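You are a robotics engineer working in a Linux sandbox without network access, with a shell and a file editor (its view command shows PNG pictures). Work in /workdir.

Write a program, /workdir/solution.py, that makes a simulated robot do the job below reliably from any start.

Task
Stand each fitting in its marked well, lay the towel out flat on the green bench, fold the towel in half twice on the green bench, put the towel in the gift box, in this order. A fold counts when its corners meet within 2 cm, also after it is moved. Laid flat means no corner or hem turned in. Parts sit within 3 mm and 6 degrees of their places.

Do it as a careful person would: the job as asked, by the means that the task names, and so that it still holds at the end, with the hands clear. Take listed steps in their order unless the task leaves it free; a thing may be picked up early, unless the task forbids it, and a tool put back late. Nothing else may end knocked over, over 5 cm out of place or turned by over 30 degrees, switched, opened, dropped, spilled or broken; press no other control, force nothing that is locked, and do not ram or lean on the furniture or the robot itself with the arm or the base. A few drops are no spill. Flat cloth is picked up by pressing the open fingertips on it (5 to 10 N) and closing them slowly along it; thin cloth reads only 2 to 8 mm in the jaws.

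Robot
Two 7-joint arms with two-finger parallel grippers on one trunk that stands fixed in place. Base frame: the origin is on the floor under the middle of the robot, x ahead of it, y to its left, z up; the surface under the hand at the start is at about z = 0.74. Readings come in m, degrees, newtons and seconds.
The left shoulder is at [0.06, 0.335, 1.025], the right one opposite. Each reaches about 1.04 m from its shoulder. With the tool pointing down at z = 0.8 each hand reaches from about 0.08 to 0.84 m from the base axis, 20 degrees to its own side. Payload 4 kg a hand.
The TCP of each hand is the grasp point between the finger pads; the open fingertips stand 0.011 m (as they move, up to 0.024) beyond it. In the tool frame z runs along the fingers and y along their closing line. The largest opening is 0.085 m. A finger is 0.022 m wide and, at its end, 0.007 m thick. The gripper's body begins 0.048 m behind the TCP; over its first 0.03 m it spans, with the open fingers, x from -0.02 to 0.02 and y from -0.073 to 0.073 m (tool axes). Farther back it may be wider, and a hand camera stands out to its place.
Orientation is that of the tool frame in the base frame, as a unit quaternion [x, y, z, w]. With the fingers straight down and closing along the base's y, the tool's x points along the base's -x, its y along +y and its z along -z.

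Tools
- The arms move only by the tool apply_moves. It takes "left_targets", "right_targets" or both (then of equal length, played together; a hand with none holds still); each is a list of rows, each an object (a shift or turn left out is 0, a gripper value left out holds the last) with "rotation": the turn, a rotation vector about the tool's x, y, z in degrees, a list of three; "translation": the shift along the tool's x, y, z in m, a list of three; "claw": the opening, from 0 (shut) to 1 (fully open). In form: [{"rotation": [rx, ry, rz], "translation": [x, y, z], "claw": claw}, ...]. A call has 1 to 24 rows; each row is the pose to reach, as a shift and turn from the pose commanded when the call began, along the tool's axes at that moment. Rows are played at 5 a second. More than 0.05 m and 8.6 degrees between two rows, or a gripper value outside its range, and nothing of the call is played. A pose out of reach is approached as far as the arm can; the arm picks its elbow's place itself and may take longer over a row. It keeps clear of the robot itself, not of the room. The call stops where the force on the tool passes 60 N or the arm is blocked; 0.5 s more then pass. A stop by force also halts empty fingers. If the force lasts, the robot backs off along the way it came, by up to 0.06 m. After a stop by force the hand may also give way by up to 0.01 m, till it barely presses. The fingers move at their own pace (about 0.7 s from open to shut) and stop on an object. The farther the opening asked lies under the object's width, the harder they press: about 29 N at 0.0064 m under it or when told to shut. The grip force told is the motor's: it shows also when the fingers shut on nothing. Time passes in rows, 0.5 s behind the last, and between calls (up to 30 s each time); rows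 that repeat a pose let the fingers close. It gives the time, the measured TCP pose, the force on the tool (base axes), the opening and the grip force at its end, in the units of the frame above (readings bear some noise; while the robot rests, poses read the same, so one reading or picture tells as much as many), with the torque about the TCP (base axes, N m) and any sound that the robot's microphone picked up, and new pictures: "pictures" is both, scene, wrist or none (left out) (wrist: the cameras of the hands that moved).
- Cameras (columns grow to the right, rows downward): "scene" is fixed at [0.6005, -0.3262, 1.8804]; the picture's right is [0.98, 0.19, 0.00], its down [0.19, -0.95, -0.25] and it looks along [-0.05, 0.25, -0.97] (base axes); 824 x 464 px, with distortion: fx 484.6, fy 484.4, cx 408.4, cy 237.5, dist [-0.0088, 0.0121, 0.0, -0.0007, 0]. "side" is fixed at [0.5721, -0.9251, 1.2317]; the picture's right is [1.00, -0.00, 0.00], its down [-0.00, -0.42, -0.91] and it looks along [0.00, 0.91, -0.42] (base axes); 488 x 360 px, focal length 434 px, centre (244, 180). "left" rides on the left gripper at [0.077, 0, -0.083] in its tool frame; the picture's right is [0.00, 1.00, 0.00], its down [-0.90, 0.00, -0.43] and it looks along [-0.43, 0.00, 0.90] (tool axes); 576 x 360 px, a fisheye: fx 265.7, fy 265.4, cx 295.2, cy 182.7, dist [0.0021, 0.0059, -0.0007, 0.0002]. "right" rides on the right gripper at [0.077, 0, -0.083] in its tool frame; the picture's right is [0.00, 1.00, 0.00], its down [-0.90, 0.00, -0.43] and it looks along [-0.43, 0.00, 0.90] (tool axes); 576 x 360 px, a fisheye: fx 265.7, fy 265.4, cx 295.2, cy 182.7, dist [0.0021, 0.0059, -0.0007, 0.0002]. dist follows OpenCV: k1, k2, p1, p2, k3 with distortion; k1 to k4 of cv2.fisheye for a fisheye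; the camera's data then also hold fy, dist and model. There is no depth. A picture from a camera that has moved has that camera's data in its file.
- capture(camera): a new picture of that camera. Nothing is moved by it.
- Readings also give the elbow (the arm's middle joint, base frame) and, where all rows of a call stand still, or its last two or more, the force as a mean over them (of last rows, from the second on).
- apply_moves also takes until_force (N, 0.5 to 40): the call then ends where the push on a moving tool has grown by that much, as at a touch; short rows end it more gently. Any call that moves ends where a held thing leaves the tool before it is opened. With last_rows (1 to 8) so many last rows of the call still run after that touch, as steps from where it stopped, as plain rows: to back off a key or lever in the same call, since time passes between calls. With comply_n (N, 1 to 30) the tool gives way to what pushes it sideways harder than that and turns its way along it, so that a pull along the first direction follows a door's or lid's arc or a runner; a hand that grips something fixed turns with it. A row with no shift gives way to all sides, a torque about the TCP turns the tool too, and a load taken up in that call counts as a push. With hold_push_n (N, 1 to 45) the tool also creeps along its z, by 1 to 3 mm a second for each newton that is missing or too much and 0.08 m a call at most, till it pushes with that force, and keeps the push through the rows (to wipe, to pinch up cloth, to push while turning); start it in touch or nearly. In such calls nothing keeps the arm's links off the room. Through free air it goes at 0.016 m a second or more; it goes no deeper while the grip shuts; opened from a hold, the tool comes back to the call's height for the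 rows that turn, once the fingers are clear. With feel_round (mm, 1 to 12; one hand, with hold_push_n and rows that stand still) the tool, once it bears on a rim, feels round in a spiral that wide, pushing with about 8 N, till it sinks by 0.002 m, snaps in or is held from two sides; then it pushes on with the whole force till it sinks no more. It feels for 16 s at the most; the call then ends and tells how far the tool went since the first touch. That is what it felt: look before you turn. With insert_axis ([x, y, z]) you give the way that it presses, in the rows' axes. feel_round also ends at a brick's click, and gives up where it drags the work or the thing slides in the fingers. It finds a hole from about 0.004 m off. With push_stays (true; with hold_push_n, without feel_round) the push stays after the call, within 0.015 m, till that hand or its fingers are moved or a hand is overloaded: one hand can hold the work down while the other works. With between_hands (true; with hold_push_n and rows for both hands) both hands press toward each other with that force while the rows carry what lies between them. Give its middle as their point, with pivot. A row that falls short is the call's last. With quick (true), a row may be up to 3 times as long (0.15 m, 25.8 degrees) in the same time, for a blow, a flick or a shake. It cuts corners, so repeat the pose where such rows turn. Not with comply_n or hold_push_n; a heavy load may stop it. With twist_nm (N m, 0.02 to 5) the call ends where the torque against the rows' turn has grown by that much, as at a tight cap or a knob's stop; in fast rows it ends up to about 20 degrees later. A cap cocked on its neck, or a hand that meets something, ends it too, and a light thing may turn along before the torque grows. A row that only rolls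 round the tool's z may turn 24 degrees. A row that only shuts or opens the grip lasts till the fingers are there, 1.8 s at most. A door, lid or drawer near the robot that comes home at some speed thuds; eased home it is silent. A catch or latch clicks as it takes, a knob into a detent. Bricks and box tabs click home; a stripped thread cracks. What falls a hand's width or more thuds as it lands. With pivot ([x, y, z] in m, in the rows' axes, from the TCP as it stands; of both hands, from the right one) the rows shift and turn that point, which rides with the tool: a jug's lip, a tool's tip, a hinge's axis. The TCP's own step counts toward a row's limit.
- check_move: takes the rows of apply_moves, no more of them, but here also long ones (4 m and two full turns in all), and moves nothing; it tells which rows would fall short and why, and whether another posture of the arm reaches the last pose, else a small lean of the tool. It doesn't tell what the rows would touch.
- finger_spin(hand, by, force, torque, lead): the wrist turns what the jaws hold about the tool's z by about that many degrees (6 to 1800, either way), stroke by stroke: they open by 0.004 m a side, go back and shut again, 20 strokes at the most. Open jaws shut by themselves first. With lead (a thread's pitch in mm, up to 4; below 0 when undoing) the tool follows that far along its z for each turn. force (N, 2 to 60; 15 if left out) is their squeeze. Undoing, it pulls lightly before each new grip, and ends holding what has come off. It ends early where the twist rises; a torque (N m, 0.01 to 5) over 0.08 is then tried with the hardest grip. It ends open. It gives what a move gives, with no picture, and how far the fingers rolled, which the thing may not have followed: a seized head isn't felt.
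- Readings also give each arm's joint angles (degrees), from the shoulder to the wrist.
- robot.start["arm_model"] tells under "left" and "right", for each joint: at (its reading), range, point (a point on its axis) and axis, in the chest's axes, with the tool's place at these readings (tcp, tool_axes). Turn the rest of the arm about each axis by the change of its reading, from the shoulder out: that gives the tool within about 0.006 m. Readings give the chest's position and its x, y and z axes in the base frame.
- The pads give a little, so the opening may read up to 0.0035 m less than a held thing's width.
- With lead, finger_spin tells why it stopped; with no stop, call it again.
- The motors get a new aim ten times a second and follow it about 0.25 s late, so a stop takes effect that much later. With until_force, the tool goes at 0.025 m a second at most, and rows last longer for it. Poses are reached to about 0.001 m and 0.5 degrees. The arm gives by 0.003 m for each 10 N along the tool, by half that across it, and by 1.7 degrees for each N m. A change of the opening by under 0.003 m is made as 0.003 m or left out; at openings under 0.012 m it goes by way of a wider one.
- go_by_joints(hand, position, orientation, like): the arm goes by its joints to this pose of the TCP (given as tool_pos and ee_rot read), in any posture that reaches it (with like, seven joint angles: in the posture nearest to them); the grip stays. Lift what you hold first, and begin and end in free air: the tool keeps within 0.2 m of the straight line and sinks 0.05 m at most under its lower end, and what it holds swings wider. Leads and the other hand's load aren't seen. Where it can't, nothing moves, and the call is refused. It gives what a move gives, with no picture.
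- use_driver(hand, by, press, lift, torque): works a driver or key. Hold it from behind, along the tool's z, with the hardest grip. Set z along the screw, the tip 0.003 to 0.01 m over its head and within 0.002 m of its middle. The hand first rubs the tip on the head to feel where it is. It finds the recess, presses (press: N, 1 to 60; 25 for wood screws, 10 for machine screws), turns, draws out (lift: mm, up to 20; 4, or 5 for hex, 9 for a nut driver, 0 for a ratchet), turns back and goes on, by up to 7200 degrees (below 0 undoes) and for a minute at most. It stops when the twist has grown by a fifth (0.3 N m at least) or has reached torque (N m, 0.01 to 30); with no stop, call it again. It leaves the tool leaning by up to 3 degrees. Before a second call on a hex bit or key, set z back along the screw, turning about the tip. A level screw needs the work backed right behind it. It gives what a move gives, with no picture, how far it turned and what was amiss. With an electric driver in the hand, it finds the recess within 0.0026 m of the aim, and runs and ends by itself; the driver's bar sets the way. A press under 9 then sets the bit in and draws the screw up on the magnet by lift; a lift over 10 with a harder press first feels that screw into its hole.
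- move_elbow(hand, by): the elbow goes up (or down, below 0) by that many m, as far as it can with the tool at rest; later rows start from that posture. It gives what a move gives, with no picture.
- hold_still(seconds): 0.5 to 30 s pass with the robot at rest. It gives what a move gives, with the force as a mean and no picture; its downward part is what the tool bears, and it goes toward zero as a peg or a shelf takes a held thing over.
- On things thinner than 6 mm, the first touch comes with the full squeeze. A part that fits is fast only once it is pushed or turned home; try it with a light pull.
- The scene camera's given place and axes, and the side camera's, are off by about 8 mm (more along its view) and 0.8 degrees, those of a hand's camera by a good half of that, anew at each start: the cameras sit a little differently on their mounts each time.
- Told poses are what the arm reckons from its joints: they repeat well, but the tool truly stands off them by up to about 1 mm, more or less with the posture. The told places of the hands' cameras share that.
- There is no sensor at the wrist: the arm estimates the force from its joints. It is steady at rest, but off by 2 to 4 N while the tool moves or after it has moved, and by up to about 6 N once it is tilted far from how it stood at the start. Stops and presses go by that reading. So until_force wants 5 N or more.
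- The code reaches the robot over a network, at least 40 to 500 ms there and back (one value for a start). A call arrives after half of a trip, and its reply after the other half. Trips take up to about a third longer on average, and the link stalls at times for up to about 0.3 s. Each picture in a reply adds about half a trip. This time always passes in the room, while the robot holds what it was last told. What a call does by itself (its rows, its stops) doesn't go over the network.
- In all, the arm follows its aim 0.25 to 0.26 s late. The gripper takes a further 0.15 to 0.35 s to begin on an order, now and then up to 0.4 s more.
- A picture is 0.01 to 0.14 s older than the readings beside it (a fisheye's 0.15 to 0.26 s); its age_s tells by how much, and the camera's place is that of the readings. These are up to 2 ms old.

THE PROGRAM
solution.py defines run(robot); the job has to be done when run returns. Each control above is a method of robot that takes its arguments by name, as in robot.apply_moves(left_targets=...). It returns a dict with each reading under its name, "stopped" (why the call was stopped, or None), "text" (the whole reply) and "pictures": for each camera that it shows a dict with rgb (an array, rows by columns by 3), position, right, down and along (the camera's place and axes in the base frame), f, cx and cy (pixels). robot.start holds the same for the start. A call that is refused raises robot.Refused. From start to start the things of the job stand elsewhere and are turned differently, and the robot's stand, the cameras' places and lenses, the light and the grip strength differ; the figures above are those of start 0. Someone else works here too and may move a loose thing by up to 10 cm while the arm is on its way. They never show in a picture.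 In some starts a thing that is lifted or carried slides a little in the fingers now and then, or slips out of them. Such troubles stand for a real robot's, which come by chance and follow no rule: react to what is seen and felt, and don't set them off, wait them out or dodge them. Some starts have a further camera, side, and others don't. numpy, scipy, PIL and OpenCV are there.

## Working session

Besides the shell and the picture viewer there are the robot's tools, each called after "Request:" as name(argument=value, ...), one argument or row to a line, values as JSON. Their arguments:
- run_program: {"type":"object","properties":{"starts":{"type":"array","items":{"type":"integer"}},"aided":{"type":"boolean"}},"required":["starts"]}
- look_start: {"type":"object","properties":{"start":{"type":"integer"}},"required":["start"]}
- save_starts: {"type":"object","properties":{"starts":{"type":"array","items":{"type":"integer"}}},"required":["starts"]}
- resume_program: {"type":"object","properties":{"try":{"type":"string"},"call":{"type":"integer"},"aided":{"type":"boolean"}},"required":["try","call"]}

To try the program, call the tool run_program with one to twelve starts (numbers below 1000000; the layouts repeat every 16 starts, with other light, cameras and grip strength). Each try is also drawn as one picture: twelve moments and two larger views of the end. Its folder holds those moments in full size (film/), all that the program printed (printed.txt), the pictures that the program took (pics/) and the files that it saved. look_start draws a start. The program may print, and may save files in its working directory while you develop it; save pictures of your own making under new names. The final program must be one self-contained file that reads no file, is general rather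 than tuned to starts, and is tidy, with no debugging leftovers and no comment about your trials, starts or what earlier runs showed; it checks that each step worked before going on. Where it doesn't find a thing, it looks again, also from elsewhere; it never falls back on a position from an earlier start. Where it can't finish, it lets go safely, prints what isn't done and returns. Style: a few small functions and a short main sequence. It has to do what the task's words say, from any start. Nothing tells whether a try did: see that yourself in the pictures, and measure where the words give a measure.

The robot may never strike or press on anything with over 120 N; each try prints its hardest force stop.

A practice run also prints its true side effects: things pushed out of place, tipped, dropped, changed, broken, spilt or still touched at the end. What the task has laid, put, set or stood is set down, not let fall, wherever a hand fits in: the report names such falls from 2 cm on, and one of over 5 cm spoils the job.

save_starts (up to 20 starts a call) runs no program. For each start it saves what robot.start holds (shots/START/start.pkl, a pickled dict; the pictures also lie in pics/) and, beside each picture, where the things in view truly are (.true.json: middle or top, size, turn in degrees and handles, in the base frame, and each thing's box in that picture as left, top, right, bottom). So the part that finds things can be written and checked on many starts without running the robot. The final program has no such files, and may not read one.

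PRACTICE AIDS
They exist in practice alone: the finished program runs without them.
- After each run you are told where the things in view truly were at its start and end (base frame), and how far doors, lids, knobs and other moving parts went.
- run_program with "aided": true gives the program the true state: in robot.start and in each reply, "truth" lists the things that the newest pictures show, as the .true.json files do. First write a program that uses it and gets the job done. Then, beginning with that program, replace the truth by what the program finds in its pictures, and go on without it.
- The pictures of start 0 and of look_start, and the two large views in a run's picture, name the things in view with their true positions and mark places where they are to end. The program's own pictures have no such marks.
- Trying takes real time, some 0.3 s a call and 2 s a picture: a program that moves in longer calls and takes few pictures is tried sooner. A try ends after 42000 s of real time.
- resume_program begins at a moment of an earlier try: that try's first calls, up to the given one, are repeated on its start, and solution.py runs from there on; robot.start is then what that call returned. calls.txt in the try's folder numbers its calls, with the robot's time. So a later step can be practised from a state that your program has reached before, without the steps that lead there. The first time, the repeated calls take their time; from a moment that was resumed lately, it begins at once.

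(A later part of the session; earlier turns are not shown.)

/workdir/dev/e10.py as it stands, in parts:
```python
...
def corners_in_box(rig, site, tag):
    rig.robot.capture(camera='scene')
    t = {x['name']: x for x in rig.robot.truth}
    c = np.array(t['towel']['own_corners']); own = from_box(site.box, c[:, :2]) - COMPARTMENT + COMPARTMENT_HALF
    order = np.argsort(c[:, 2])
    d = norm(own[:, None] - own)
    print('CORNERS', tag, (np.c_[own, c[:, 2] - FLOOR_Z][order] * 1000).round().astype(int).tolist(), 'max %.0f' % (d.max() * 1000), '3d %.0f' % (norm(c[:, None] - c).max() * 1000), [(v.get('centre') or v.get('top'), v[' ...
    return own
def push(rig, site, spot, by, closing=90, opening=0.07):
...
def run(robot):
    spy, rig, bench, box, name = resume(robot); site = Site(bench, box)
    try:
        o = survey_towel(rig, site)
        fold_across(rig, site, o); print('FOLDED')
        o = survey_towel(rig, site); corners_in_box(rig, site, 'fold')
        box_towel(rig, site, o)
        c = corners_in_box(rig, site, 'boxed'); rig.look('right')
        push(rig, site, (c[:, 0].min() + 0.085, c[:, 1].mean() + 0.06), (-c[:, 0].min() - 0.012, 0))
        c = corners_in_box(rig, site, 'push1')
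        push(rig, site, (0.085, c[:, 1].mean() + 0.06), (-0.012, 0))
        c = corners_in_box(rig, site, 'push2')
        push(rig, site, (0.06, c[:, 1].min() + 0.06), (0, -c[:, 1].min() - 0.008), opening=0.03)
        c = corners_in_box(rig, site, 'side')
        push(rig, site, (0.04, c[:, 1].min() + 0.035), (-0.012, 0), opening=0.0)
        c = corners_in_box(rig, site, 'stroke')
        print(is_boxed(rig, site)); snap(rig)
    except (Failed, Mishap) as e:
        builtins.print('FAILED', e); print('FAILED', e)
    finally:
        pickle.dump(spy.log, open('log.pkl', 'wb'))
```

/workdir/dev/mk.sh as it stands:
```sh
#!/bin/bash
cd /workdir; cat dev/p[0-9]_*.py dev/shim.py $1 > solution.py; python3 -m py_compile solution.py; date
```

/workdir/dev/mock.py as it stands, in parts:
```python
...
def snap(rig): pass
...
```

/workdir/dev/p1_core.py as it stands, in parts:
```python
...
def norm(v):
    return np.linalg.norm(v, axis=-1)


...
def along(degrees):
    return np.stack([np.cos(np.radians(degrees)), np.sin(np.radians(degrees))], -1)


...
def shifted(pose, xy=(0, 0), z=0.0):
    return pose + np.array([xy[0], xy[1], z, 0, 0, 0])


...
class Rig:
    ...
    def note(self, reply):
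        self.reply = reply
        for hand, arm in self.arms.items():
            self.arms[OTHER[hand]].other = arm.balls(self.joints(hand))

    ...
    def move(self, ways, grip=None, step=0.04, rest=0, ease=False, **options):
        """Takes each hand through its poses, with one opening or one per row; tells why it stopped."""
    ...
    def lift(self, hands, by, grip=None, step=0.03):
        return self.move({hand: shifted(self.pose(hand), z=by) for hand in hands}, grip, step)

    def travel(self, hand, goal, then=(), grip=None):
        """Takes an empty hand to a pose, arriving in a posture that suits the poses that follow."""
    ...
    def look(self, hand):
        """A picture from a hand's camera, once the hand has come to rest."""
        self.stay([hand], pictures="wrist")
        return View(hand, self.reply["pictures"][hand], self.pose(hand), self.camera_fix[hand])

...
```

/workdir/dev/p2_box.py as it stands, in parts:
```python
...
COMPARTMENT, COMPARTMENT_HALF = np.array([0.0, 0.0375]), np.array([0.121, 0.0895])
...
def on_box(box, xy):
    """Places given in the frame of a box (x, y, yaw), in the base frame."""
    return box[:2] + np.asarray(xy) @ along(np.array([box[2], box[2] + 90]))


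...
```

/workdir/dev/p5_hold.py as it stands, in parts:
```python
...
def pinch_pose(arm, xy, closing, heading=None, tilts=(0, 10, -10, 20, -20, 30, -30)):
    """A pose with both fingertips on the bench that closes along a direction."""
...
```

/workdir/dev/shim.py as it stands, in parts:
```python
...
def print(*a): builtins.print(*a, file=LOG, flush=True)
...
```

```bash
cd /workdir/runs/013_start2; grep -v "travel<\|set_posture\|look<\|snap" log.txt | cut -c1-220 | tail -90; ls v
```

```text
      T [[.539 .368 .748] [.533 .369 .743] [.531 -.016 .745] [.544 -.02 .749]] 0.53 0.759
OUTLINE area 0.509 c [0.4727 0.1735] ang 1 size [0.1362 0.396 ] [([0.407, -0.032], 83, 1), ([0.545, -0.022], 88, 1), ([0.538, 0.369], 91, 1), ([0.404, 0.374], 88, 1)]
284 540s(4) pinch<pinch_end L 0.4704 0.3528 0.7983 h1 t-0 r-6 w60.0 F-1,0,1  
285 542s(12) pinch<pinch_end L 0.4714 0.3513 0.7623 h0 t-0 r-6 w60.4 F-2,0,4 !9 (left hand): the force on the tool changed by as much as w 
286 546s(35) pinch<pinch_end L 0.4737 0.3288 0.7681 h1 t0 r-9 w8.4 F-1,3,11  
      T [[.522 .36 .768] [.511 .359 .747] [.529 -.013 .745] [.541 -.017 .749]] 0.48 0.772
287 546s(14) pinch<pinch_end L 0.4721 0.3228 0.7722 h0 t0 r-0 w8.4 F-0,0,2  
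      T [[.523 .352 .774] [.51 .356 .756] [.529 -.013 .745] [.541 -.017 .749]] 0.48 0.777
      T [[.523 .352 .774] [.509 .356 .756] [.529 -.013 .745] [.541 -.017 .749]] 0.48 0.777
290 552s(60) carry<fold_across L 0.4748 0.0399 0.7934 h0 t-0 r0 w8.4 F-2,0,2  
      T [[.534 .06 .787] [.526 .062 .776] [.529 -.016 .745] [.542 -.02 .749]] 0.27 0.798
291 553s(11) carry<fold_across L 0.4754 0.0350 0.7872 h0 t-0 r0 w8.4 F-2,0,3  
      T [[.535 .054 .78] [.527 .057 .77] [.529 -.017 .745] [.542 -.021 .749]] 0.27 0.792
294 555s(15) fold_across L 0.4754 0.0352 0.7873 h0 t-0 r0 w40.4 F-2,-0,2  
      T [[.539 .013 .79] [.535 .02 .787] [.529 -.017 .745] [.542 -.021 .749]] 0.27 0.799
295 558s(20) fold_across L 0.4750 -0.0346 0.8676 h0 t-0 r0 w40.4 F-1,-1,-0  
      T [[.537 -.021 .759] [.535 -.003 .768] [.529 -.017 .744] [.542 -.021 .748]] 0.27 0.784
FOLDED
OUTLINE area 0.257 c [0.4746 0.0739] ang -0 size [0.1369 0.1992] [([0.403, -0.025], 88, 1), ([0.541, -0.026], 90, 1), ([0.541, 0.169], 86, 0), ([0.402, 0.166], 93, 1)]
300 0s(2) corners_in_box  PIC
CORNERS fold [[305, 230, 0], [318, 226, 4], [313, 226, 15], [311, 244, 24]] max 19 3d 28 [([0.345, -0.195, 0.757], -90.0)]
score 0.48
BOX [ 0.3461 -0.1983 -0.0257] [ 0.3451 -0.1953 -0.0257]
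306 575s(4) pinch<pinch_end R 0.4740 0.0023 0.7982 h0 t0 r9 w80.4 F-0,-0,-2  
307 577s(19) pinch<pinch_end R 0.4749 0.0034 0.7604 h-0 t0 r8 w80.4 F0,-2,1 !10 (right hand): the force on the tool changed by as much as 
      T [[.537 -.021 .759] [.534 -.002 .768] [.529 -.017 .744] [.542 -.021 .748]] 0.27 0.782
308 580s(51) pinch<pinch_end R 0.4775 0.0328 0.7711 h0 t0 r18 w13.2 F-0,-5,13  
      T [[.532 .008 .773] [.527 .046 .802] [.52 .013 .752] [.53 .003 .759]] 0.21 0.802
309 582s(26) pinch<pinch_end R 0.4766 0.0418 0.7766 h0 t-0 r-0 w12.8 F0,-1,6  
      T [[.53 .017 .789] [.529 .063 .8] [.519 .017 .761] [.526 .007 .777]] 0.2 0.806
      T [[.53 .017 .788] [.529 .063 .8] [.519 .017 .761] [.526 .007 .777]] 0.2 0.806
312 588s(93) carry<lay R 0.5111 -0.1579 0.9594 h-90 t0 r-0 w12.0 F-3,1,-2  
      T [[.485 -.207 .968] [.538 -.214 .976] [.487 -.204 .941] [.481 -.212 .955]] 0.07 0.983
315 592s(55) carry<lay R 0.3145 -0.1548 0.7861 h-90 t6 r-8 w12.0 F2,-1,2  
      T [[.289 -.202 .806] [.338 -.212 .805] [.285 -.2 .776] [.282 -.206 .794]] 0.21 0.809
318 594s(18) box_towel R 0.2885 -0.1559 0.7853 h-90 t6 r-8 w64.8 F-2,-0,-3  
      T [[.248 -.212 .768] [.266 -.215 .771] [.256 -.208 .747] [.241 -.214 .749]] 0.27 0.781
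      T [[.248 -.212 .768] [.266 -.214 .771] [.256 -.208 .747] [.241 -.214 .749]] 0.27 0.781
321 595s(9) lift<box_towel R 0.2893 -0.1559 0.8752 h-90 t6 r-8 w64.8 F-2,0,-3  
      T [[.245 -.213 .76] [.265 -.216 .77] [.255 -.209 .747] [.241 -.214 .749]] 0.27 0.778
322 0s(2) corners_in_box  PIC
CORNERS boxed [[31, 38, 3], [17, 33, 5], [21, 34, 16], [41, 31, 26]] max 24 3d 32 [([0.345, -0.195, 0.757], -90.0)]
323 596s(3) look R 0.2894 -0.1560 0.8748 h-90 t6 r-8 w64.8 F-2,0,-3  PIC
325 600s(2) push R 0.3259 -0.1530 0.8026 h0 t0 r-0 w70.0 F-0,-1,-2  
326 603s(17) push R 0.3260 -0.1523 0.7762 h-0 t0 r0 w70.0 F-0,-2,0 !9 (right hand): the force on the tool changed by as much as  
      T [[.245 -.213 .759] [.266 -.216 .772] [.255 -.209 .747] [.241 -.214 .749]] 0.27 0.779
327 605s(26) push R 0.2983 -0.1521 0.7760 h-0 t0 r0 w70.4 F1,2,2  
      T [[.226 -.213 .761] [.244 -.214 .784] [.231 -.21 .748] [.226 -.215 .749]] 0.26 0.784
328 0s(2) corners_in_box<push  PIC
CORNERS pressed [[7, 37, 4], [2, 32, 5], [2, 34, 17], [20, 33, 40]] max 18 3d 39 [([0.345, -0.195, 0.757], -90.0)]
331 607s(11) lift<push R 0.2973 -0.1520 0.8557 h-0 t0 r0 w70.0 F-1,-1,-4  
      T [[.226 -.213 .761] [.241 -.214 .781] [.231 -.21 .748] [.226 -.215 .749]] 0.26 0.781
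333 0s(1) corners_in_box  PIC
CORNERS push1 [[7, 37, 4], [2, 32, 5], [2, 34, 17], [17, 33, 37]] max 15 3d 35 [([0.345, -0.195, 0.757], -90.0)]
335 610s(2) push R 0.3087 -0.1525 0.8038 h-0 t-0 r-0 w70.0 F-2,-1,-2  
336 613s(20) push R 0.3091 -0.1532 0.7759 h0 t0 r-0 w70.0 F-1,-0,3 !10 (right hand): the force on the tool changed by as much as 
      T [[.226 -.213 .76] [.242 -.214 .784] [.231 -.21 .747] [.226 -.215 .748]] 0.26 0.784
337 614s(27) push R 0.2994 -0.1525 0.7762 h-0 t0 r-0 w70.4 F0,-0,1  
      T [[.226 -.214 .759] [.247 -.213 .799] [.231 -.21 .747] [.226 -.215 .748]] 0.26 0.799
338 0s(3) corners_in_box<push  PIC
CORNERS pressed [[7, 37, 3], [2, 32, 4], [2, 33, 15], [23, 34, 55]] max 21 3d 55 [([0.345, -0.195, 0.757], -90.0)]
341 616s(21) lift<push R 0.2977 -0.1530 0.8562 h0 t0 r-0 w70.0 F0,-0,-3  
      T [[.226 -.214 .759] [.245 -.212 .8] [.231 -.21 .747] [.226 -.215 .748]] 0.26 0.8
343 0s(2) corners_in_box  PIC
CORNERS push2 [[7, 37, 3], [2, 32, 4], [2, 33, 15], [21, 35, 56]] max 19 3d 55 [([0.345, -0.195, 0.757], -90.0)]
345 620s(3) push R 0.2844 -0.1547 0.8023 h0 t0 r-0 w30.0 F-1,1,-0  
346 622s(27) push R 0.2841 -0.1546 0.7822 h-0 t0 r-0 w30.0 F-3,-1,2 !7 (right hand): the force on the tool changed by as much as  
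      T [[.226 -.214 .759] [.25 -.21 .799] [.231 -.21 .747] [.226 -.215 .748]] 0.26 0.799
347 625s(51) push R 0.2852 -0.1939 0.7830 h-0 t0 r0 w30.0 F-0,4,1  
      T [[.226 -.239 .756] [.239 -.241 .798] [.23 -.232 .746] [.226 -.236 .748]] 0.24 0.798
348 0s(3) corners_in_box<push  PIC
CORNERS pressed [[6, 15, 2], [2, 11, 4], [2, 8, 12], [15, 6, 54]] max 14 3d 54 [([0.345, -0.195, 0.757], -90.0)]
351 627s(16) lift<push R 0.2850 -0.1946 0.8621 h0 t0 r0 w30.0 F-0,-1,-4  
      T [[.226 -.239 .756] [.236 -.246 .796] [.23 -.232 .746] [.226 -.236 .748]] 0.24 0.796
353 0s(2) corners_in_box  PIC
CORNERS side [[6, 15, 2], [2, 11, 4], [2, 8, 12], [12, 1, 52]] max 15 3d 52 [([0.345, -0.195, 0.757], -90.0)]
355 630s(6) push R 0.2678 -0.2113 0.8029 h-0 t-10 r-0 w0.0 F-2,-1,-2  
      T [[.226 -.239 .756] [.237 -.246 .796] [.23 -.232 .746] [.226 -.236 .748]] 0.24 0.796
356 632s(28) push R 0.2674 -0.2111 0.7827 h-0 t-10 r-0 w0.0 F-1,1,0 !8 (right hand): the force on the tool changed by as much as  
      T [[.226 -.239 .756] [.233 -.246 .779] [.23 -.232 .746] [.226 -.236 .748]] 0.24 0.781
357 634s(24) push R 0.2567 -0.2104 0.7826 h-0 t-10 r-0 w0.0 F4,-2,1  
      T [[.22 -.239 .755] [.225 -.244 .783] [.224 -.232 .746] [.22 -.236 .748]] 0.23 0.783
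358 0s(2) corners_in_box<push  PIC
CORNERS pressed [[0, 15, 2], [-4, 11, 4], [-4, 8, 11], [1, 3, 39]] max 12 3d 39 [([0.34, -0.195, 0.757], -90.0)]
361 636s(19) lift<push R 0.2554 -0.2118 0.8622 h-0 t-10 r-0 w0.0 F-1,-0,-4  
      T [[.221 -.239 .756] [.226 -.248 .793] [.225 -.232 .747] [.22 -.236 .748]] 0.23 0.793
363 0s(2) corners_in_box  PIC
CORNERS stroke [[1, 15, 3], [-4, 11, 4], [-3, 8, 12], [2, -1, 49]] max 16 3d 49 [([0.34, -0.195, 0.757], -90.0)]
OUTLINE area 0.249 c [ 0.3074 -0.1839] ang -89 size [0.1368 0.1959] [([0.21, -0.261], 82, 1), ([0.399, -0.247], 85, 0), ([0.395, -0.108], 93, 1), ([0.218, -0.105], 75, 1)]
False
279_left.json
279_left.png
281_left.json
281_left.png
288_scene.json
288_scene.png
289_side.json
289_side.png
292_scene.json
292_scene.png
293_side.json
293_side.png
297_left.json
297_left.png
299_left.json
299_left.png
300_scene.json
300_scene.png
304_right.json
304_right.png
310_scene.json
310_scene.png
311_side.json
311_side.png
313_scene.json
313_scene.png
314_side.json
314_side.png
316_scene.json
316_scene.png
317_side.json
317_side.png
319_scene.json
319_scene.png
320_side.json
320_side.png
322_scene.json
322_scene.png
323_right.json
323_right.png
328_scene.json
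328_scene.png
329_scene.json
329_scene.png
330_side.json
330_side.png
332_right.json
332_right.png
333_scene.json
333_scene.png
338_scene.json
338_scene.png
339_scene.json
339_scene.png
340_side.json
340_side.png
342_right.json
342_right.png
343_scene.json
343_scene.png
348_scene.json
348_scene.png
349_scene.json
349_scene.png
350_side.json
350_side.png
352_right.json
352_right.png
353_scene.json
353_scene.png
358_scene.json
358_scene.png
359_scene.json
359_scene.png
360_side.json
360_side.png
362_right.json
362_right.png
363_scene.json
363_scene.png
365_right.json
365_right.png
367_right.json
367_right.png
368_scene.json
368_scene.png
369_side.json
369_side.png
```

```bash
cd /workdir/runs/013_start2; cat /tmp/d1.py | head -30; python3 - <<'E'
import cv2,numpy as np
ims=[]
for n in ('323','332','342','352','362'):
    im=cv2.imread(f'v/{n}_right.png'); cv2.putText(im,n,(5,20),0,.7,(255,255,255),2); ims.append(im)
im=cv2.imread('v/365_right.png'); ims.append(im)
cv2.imwrite('/tmp/m.png',np.vstack([np.hstack(ims[:3]),np.hstack(ims[3:])]))
ims=[]
for n in ('320','330','340','350','360','369'):
    im=cv2.imread(f'v/{n}_side.png'); ims.append(im)
cv2.imwrite('/tmp/m2.png',np.vstack([np.hstack(ims[:3]),np.hstack(ims[3:])]))
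E
```

```text
exec(open('/workdir/dev/off.py').read())
ims=[]
def crop(f,c,half,z=.76):
    p=json.load(open(f[:-4]+'.json')); im=cv2.imread(f); A=np.array([p['right'],p['down'],p['along']]); s=A@(np.r_[c,z]-p['position'])
    if 'left' in f or 'right' in f: u,v=load(f).pixels(np.array(c),z)
    else: u,v=p['cx']+p['f']*s[0]/s[2],p['cy']+p['f']*s[1]/s[2]
    r=half*p['f']/norm(s); M=np.array([[200/r,0,200-u*200/r],[0,200/r,200-v*200/r]]); o=cv2.warpAffine(im,M,(400,400),flags=cv2.INTER_CUBIC); cv2.putText(o,f[-14:],(3,14),0,.5,(255,255,255),1); return o
if __name__=='__main__':
  for a in sys.argv[2:]:
    n,x,y=a.split(':'); ims.append(crop(glob.glob('/workdir/runs/%s/v/%s*.png'%(sys.argv[1],n))[0],[float(x),float(y)],.14))
  M=np.zeros((400*((len(ims)+3)//4),1600,3),np.uint8)
  for k,i in enumerate(ims): M[k//4*400:k//4*400+400,k%4*400:k%4*400+400]=i
  cv2.imwrite('/tmp/o.png',M)
```

View /tmp/m.png

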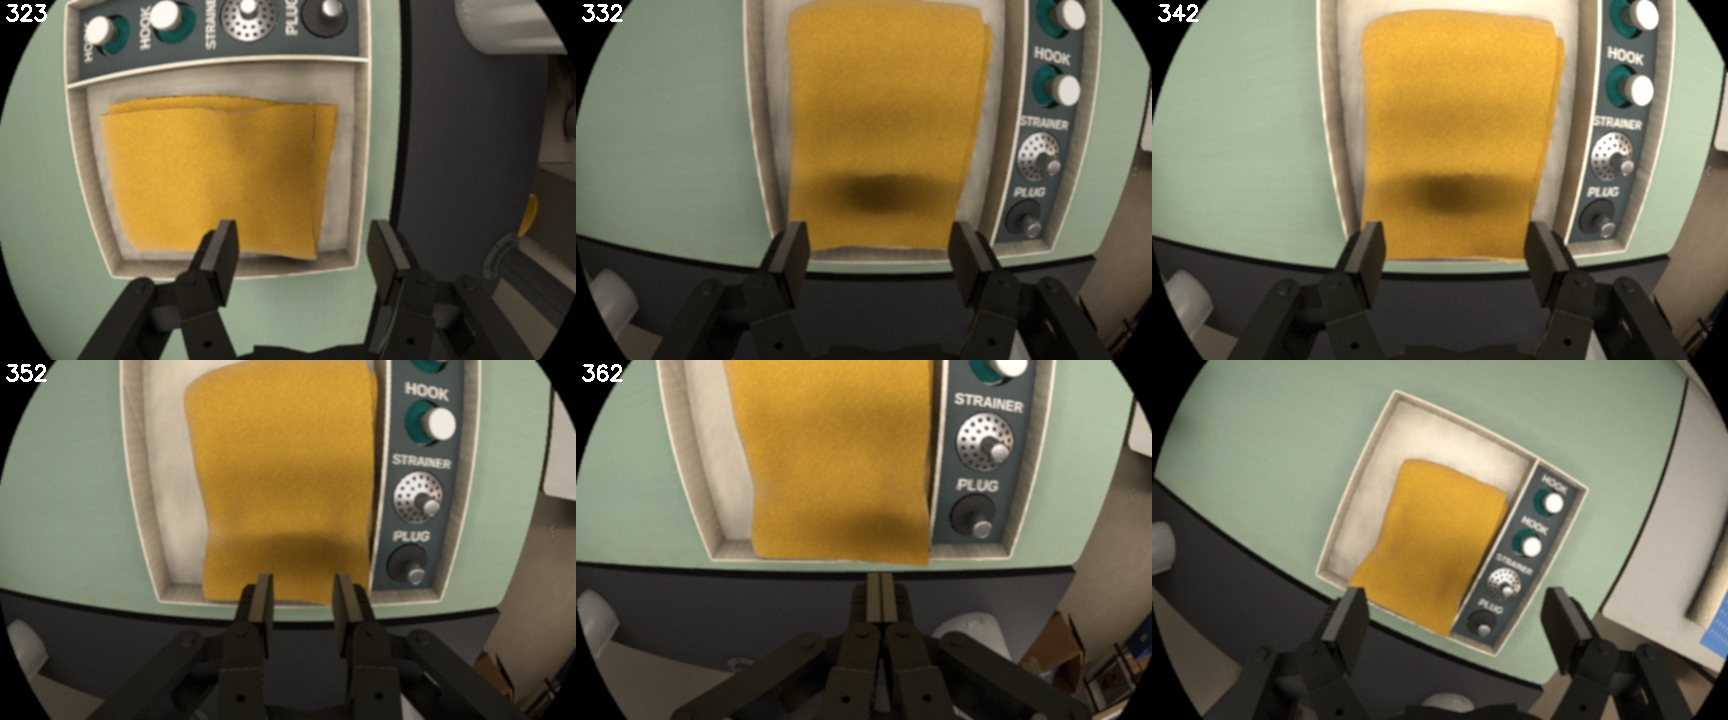

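```bash
cd /workdir/dev; python3 - <<'E'
s=open('e10.py').read()
i=s.index("        push(rig, site, (c[:, 0].min() + 0.085"); j=s.index("        print(is_boxed")
s=s[:i]+'''        y = c[:, 1].mean() + 0.06
        pose = pinch_pose(rig.arms['right'], on_box(site.box, COMPARTMENT - COMPARTMENT_HALF + (0.242 - 0.014, y)), along(site.box[2] + 90), 0)
        rig.travel('right', shifted(pose, z=0.1), [pose], 0.06)
        rig.move({'right': shifted(pose, z=0.05)}, 0.06, rest=1)
        rig.move({'right': shifted(pose, z=0.008)}, step=0.005, until_force=6)
        corners_in_box(rig, site, 'behind'); snap(rig)
        for k in range(7):
            rig.move({'right': shifted(rig.pose('right'), (-0.006, 0))}, step=0.003)
            c = corners_in_box(rig, site, 'shove%d' % k)
            if c[:, 0].max() < 0.012: break
        snap(rig)
        rig.move({'right': shifted(rig.pose('right'), (0.01, 0))}, step=0.003)
        rig.lift(['right'], 0.08); rig.look('right')
        corners_in_box(rig, site, 'left alone')
        rig.note(rig.robot.hold_still(seconds=5))
        corners_in_box(rig, site, 'later')
        push(rig, site, (0.15, y), (0.02, 0))
        c = corners_in_box(rig, site, 'back')
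        push(rig, site, (c[:, 0].min() + 0.15, y), (-c[:, 0].min() - 0.012, 0))
        c = corners_in_box(rig, site, 'push far')
        push(rig, site, (0.045, y - 0.02), (0, 0))
        c = corners_in_box(rig, site, 'pat')
'''+s[j:]
open('e10.py','w').write(s)
E
./mk.sh dev/e10.py
```

```text
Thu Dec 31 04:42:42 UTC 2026
```

Request:
resume_program(
  try="011_start2",
  call=276,
  aided=true,
)

```text
start 2: the program ran to its end; ended at 660 s after 111 calls; force stops 0; side effects: none; picture: runs/014_start2/film.png
truly, at the start (base frame, m): bath plug middle [0.523, -0.317, 0.757], turned 5.0 degrees; drain strainer middle [0.533, -0.138, 0.758], turned -120.0 degrees; suction hook middle [0.539, -0.009, 0.759], turned 90.0 degrees; suction hook middle [0.602, -0.302, 0.759], turned 143.0 degrees; towel middle [0.356, 0.125, 0.768], its own corners [[0.334, 0.23, 0.743], [0.366, 0.154, 0.743], [0.461, 0.036, 0.743], [0.37, 0.212, 0.75]], 19% lying open; green bench top [0.485, 0.02, 0.74], turned -90.0 degrees; gift box top [0.345, -0.158, 0.744], turned -90.0 degrees; gift box middle [0.345, -0.195, 0.757], turned -90.0 degrees
truly, at the end (base frame, m): bath plug middle [0.252, -0.29, 0.761], turned 137.0 degrees; drain strainer middle [0.311, -0.289, 0.762], turned -76.0 degrees; suction hook middle [0.372, -0.289, 0.763], turned 106.0 degrees; suction hook middle [0.429, -0.289, 0.763], turned 117.0 degrees; towel middle [0.322, -0.156, 0.756], its own corners [[0.226, -0.213, 0.761], [0.241, -0.218, 0.77], [0.232, -0.215, 0.747], [0.226, -0.214, 0.749]], 26% lying open; green bench top [0.485, 0.02, 0.74], turned -90.0 degrees; gift box top [0.345, -0.158, 0.744], turned -90.0 degrees; gift box middle [0.345, -0.195,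 0.757], turned -90.0 degrees
```

```bash
cd /workdir/runs/014_start2; grep "CORNERS\|OUTLINE\| push \| run \|FAIL\|s([0-9]*)  R" log.txt | cut -c1-150
```

```text
OUTLINE area 0.509 c [0.4729 0.1735] ang 1 size [0.1365 0.396 ] [([0.407, -0.032], 84, 1), ([0.545, -0.022], 87, 1), ([0.538, 0.369], 91, 1), ([0.404,
OUTLINE area 0.258 c [0.4745 0.0752] ang -0 size [0.1371 0.1995] [([0.403, -0.023], 89, 1), ([0.543, -0.026], 87, 1), ([0.546, 0.177], 87, 1), ([0.402
CORNERS fold [[305, 231, 0], [318, 227, 4], [313, 226, 15], [312, 245, 24]] max 19 3d 29 [([0.345, -0.195, 0.757], -90.0)]
CORNERS boxed [[31, 36, 3], [15, 35, 5], [19, 35, 15], [38, 31, 26]] max 23 3d 31 [([0.345, -0.195, 0.757], -90.0)]
325 604s(3)  R 0.4518 -0.1531 0.8126 h-0 t0 r0 w60.4 F-2,-1,-1  
326 607s(15)  R 0.4515 -0.1523 0.7718 h-0 t-0 r0 w60.8 F-2,0,2  
CORNERS behind [[31, 36, 3], [15, 35, 5], [19, 35, 15], [38, 31, 26]] max 23 3d 31 [([0.345, -0.195, 0.757], -90.0)]
330 609s(17)  R 0.4462 -0.1520 0.7718 h-0 t-0 r0 w60.8 F1,-2,2  
CORNERS shove0 [[31, 36, 3], [15, 35, 5], [19, 35, 15], [38, 31, 26]] max 23 3d 31 [([0.345, -0.195, 0.757], -90.0)]
332 610s(16)  R 0.4404 -0.1523 0.7721 h-0 t-0 r0 w60.8 F1,0,0  
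CORNERS shove1 [[29, 35, 3], [13, 35, 5], [17, 35, 15], [36, 30, 26]] max 24 3d 32 [([0.345, -0.195, 0.757], -90.0)]
334 611s(12)  R 0.4339 -0.1527 0.7722 h-0 t-0 r0 w60.8 F1,-1,2  
CORNERS shove2 [[23, 35, 3], [6, 34, 5], [11, 34, 15], [30, 29, 26]] max 25 3d 32 [([0.345, -0.195, 0.757], -90.0)]
336 612s(15)  R 0.4287 -0.1526 0.7719 h-0 t-0 r0 w60.8 F2,-1,-1  
CORNERS shove3 [[18, 34, 3], [2, 33, 4], [6, 34, 16], [25, 29, 26]] max 23 3d 32 [([0.345, -0.195, 0.757], -90.0)]
338 614s(12)  R 0.4219 -0.1522 0.7721 h-0 t-0 r0 w60.8 F2,-1,-0  
CORNERS shove4 [[14, 34, 3], [2, 33, 4], [2, 34, 18], [20, 29, 26]] max 19 3d 29 [([0.345, -0.195, 0.757], -90.0)]
340 615s(12)  R 0.4162 -0.1523 0.7718 h-0 t-0 r0 w60.8 F2,-0,0  
CORNERS shove5 [[11, 33, 3], [2, 33, 4], [2, 33, 18], [18, 28, 25]] max 17 3d 27 [([0.345, -0.195, 0.757], -90.0)]
342 616s(11)  R 0.4107 -0.1524 0.7718 h-0 t-0 r0 w60.8 F2,-1,-2  
CORNERS shove6 [[1, 33, 4], [8, 32, 4], [2, 33, 17], [15, 29, 32]] max 15 3d 32 [([0.345, -0.195, 0.757], -90.0)]
346 618s(17)  R 0.4194 -0.1521 0.7717 h-0 t-0 r0 w60.8 F-1,-1,-1  
CORNERS left alone [[8, 32, 3], [1, 33, 4], [2, 33, 17], [15, 29, 33]] max 15 3d 32 [([0.345, -0.195, 0.757], -90.0)]
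CORNERS later [[8, 32, 3], [1, 33, 4], [2, 33, 17], [15, 29, 33]] max 15 3d 32 [([0.345, -0.195, 0.757], -90.0)]
353 628s(2) push R 0.3744 -0.1534 0.8026 h-0 t0 r-0 w70.8 F-1,0,-2  
354 631s(14) push R 0.3753 -0.1525 0.7762 h-0 t0 r-0 w70.8 F-1,-0,0 !9 (right hand): the force on the tool changed by as much as  
355 633s(16) push R 0.3932 -0.1527 0.7760 h-0 t-0 r-0 w70.8 F-5,1,0  
CORNERS pressed [[14, 32, 3], [3, 33, 6], [6, 33, 16], [25, 28, 25]] max 23 3d 29 [([0.345, -0.195, 0.757], -90.0)]
CORNERS back [[14, 32, 3], [3, 33, 6], [6, 33, 16], [25, 28, 25]] max 23 3d 29 [([0.345, -0.195, 0.757], -90.0)]
363 638s(2) push R 0.3767 -0.1528 0.8024 h-0 t-0 r-0 w70.4 F0,1,-1  
364 640s(16) push R 0.3773 -0.1524 0.7761 h-0 t-0 r0 w70.8 F-0,2,0 !9 (right hand): the force on the tool changed by as much as  
365 642s(15) push R 0.3628 -0.1526 0.7763 h-0 t-0 r0 w70.8 F2,1,1  
CORNERS pressed [[8, 32, 3], [2, 33, 5], [2, 34, 18], [17, 28, 26]] max 16 3d 26 [([0.345, -0.195, 0.757], -90.0)]
CORNERS push far [[8, 32, 3], [2, 33, 5], [2, 34, 18], [17, 28, 26]] max 16 3d 26 [([0.345, -0.195, 0.757], -90.0)]
373 647s(3) push R 0.2733 -0.1733 0.8023 h0 t-10 r0 w70.4 F-3,1,-2  
374 650s(19) push R 0.2731 -0.1727 0.7758 h-0 t-10 r-0 w70.8 F-2,-1,-0 !9 (right hand): the force on the tool changed by as much as  
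375 651s(13) push R 0.2731 -0.1727 0.7758 h-0 t-10 r-0 w70.8 F-2,-1,-0  
CORNERS pressed [[8, 33, 3], [2, 33, 5], [2, 34, 17], [19, 28, 24]] max 18 3d 26 [([0.345, -0.195, 0.757], -90.0)]
CORNERS pat [[8, 32, 3], [2, 33, 5], [2, 34, 17], [17, 29, 26]] max 16 3d 26 [([0.345, -0.195, 0.757], -90.0)]
OUTLINE area 0.263 c [ 0.3227 -0.1553] ang 86 size [0.1415 0.1984] [([0.218, -0.22], 89, 1), ([0.421, -0.23], 88, 1), ([0.419, -0.09], 96, 1), ([0.225
```

```bash
cd /workdir/runs; cat > /tmp/g1.py <<'E'
import sys,re,numpy as np
def T(l): return np.array([float(x) for x in re.findall(r'-?\d*\.\d+|-?\d+\.',l.split(']]')[0])]).reshape(4,3)
for d in sys.argv[1:]:
    last=None; st={}
    for l in open(d+'/log.txt'):
        if l.startswith('      T'): last=T(l)
        if l.startswith('STATE'): st[l.split()[1]]=last
        if l.startswith('LAID'): st['laid']=last
        if l.startswith('RESULT'): st['end']=last; res=l.split()[1]
    if 'fold2' not in st or 'end' not in st: print(d,list(st)); continue
    f=st['fold1']; right=np.argsort(f[:,1])[:2]; left=np.argsort(f[:,1])[2:]
    b,two=right[np.argsort(f[right,2])]; t,three=left[np.argsort(f[left,2])]
    o='%-12s f1 lat %3.0f %3.0f len %3.0f %3.0f'%(d,(f[two,0]-f[b,0])*1e3,(f[three,0]-f[t,0])*1e3,-(f[two,1]-f[b,1])*1e3,(f[three,1]-f[t,1])*1e3)
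    for k in ('fold2','laid','end'):
        if k not in st: continue
        c=st[k][[b,two,three,t]]*1e3; lat,ln=(c[:,0],-c[:,1]) if k=='fold2' else (-c[:,1],-c[:,0])
        D=np.linalg.norm(c[:,None,:2]-c[:,:2],axis=-1).max()
        o+=' | %s lat %s len %s z%2.0f max %2.0f'%(k,' '.join('%3.0f'%v for v in lat[1:]-lat[0]),' '.join('%3.0f'%v for v in ln[1:]-ln[0]),c[3,2]-744,D)
    print(o,res)
E
python3 /tmp/g1.py 011_start* 008_start* 2>&1 | cut -c1-200
```

```text
011_start0   f1 lat -11  10 len  11  -7 | fold2 lat -12  -3 -12 len  11  14  -2 z19 max 18 | end lat -15  -6  -8 len  18  19   2 z23 max 23 True
011_start10  f1 lat   3   6 len   3  -4 | fold2 lat   3   3  -1 len   2   0 -14 z22 max 16 | end lat  -2   0   4 len  18  15  -2 z26 max 21 True
011_start11 ['fit']
011_start12  f1 lat   6  -3 len  -8   5 | fold2 lat  10  10  11 len  -5  -5 -22 z24 max 25 | end lat  15  17  26 len  19  20  -3 z37 max 26 True
011_start13  f1 lat   8   9 len  -4   3 | fold2 lat   7   4  -1 len  -4  -7 -23 z19 max 23 | end lat   4   6   1 len   0  -3 -21 z24 max 21 True
011_start2   f1 lat  13   6 len   4  -1 | fold2 lat  13   9   7 len   4   6 -14 z24 max 20 | end lat   4   5   6 len  16  11  -7 z25 max 23 True
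011_start3 ['fit']
011_start4 ['fit']
011_start5 ['fit']
011_start6 ['fit']
011_start7 ['fit']
011_start9 ['fit']
008_start0 ['fit', 'flat', 'fold1', 'fold2']
008_start1 ['fit', 'flat', 'fold1', 'fold2']
008_start11 []
008_start13 ['fit']
008_start14 ['fit', 'flat', 'fold1', 'fold2']
008_start15 ['fit', 'flat', 'fold1', 'fold2']
008_start2 ['fit']
008_start3 ['fit']
008_start4 ['fit']
008_start5 []
008_start7 ['fit', 'flat', 'fold1', 'fold2']
008_start8 ['fit', 'flat', 'fold1', 'fold2']
```

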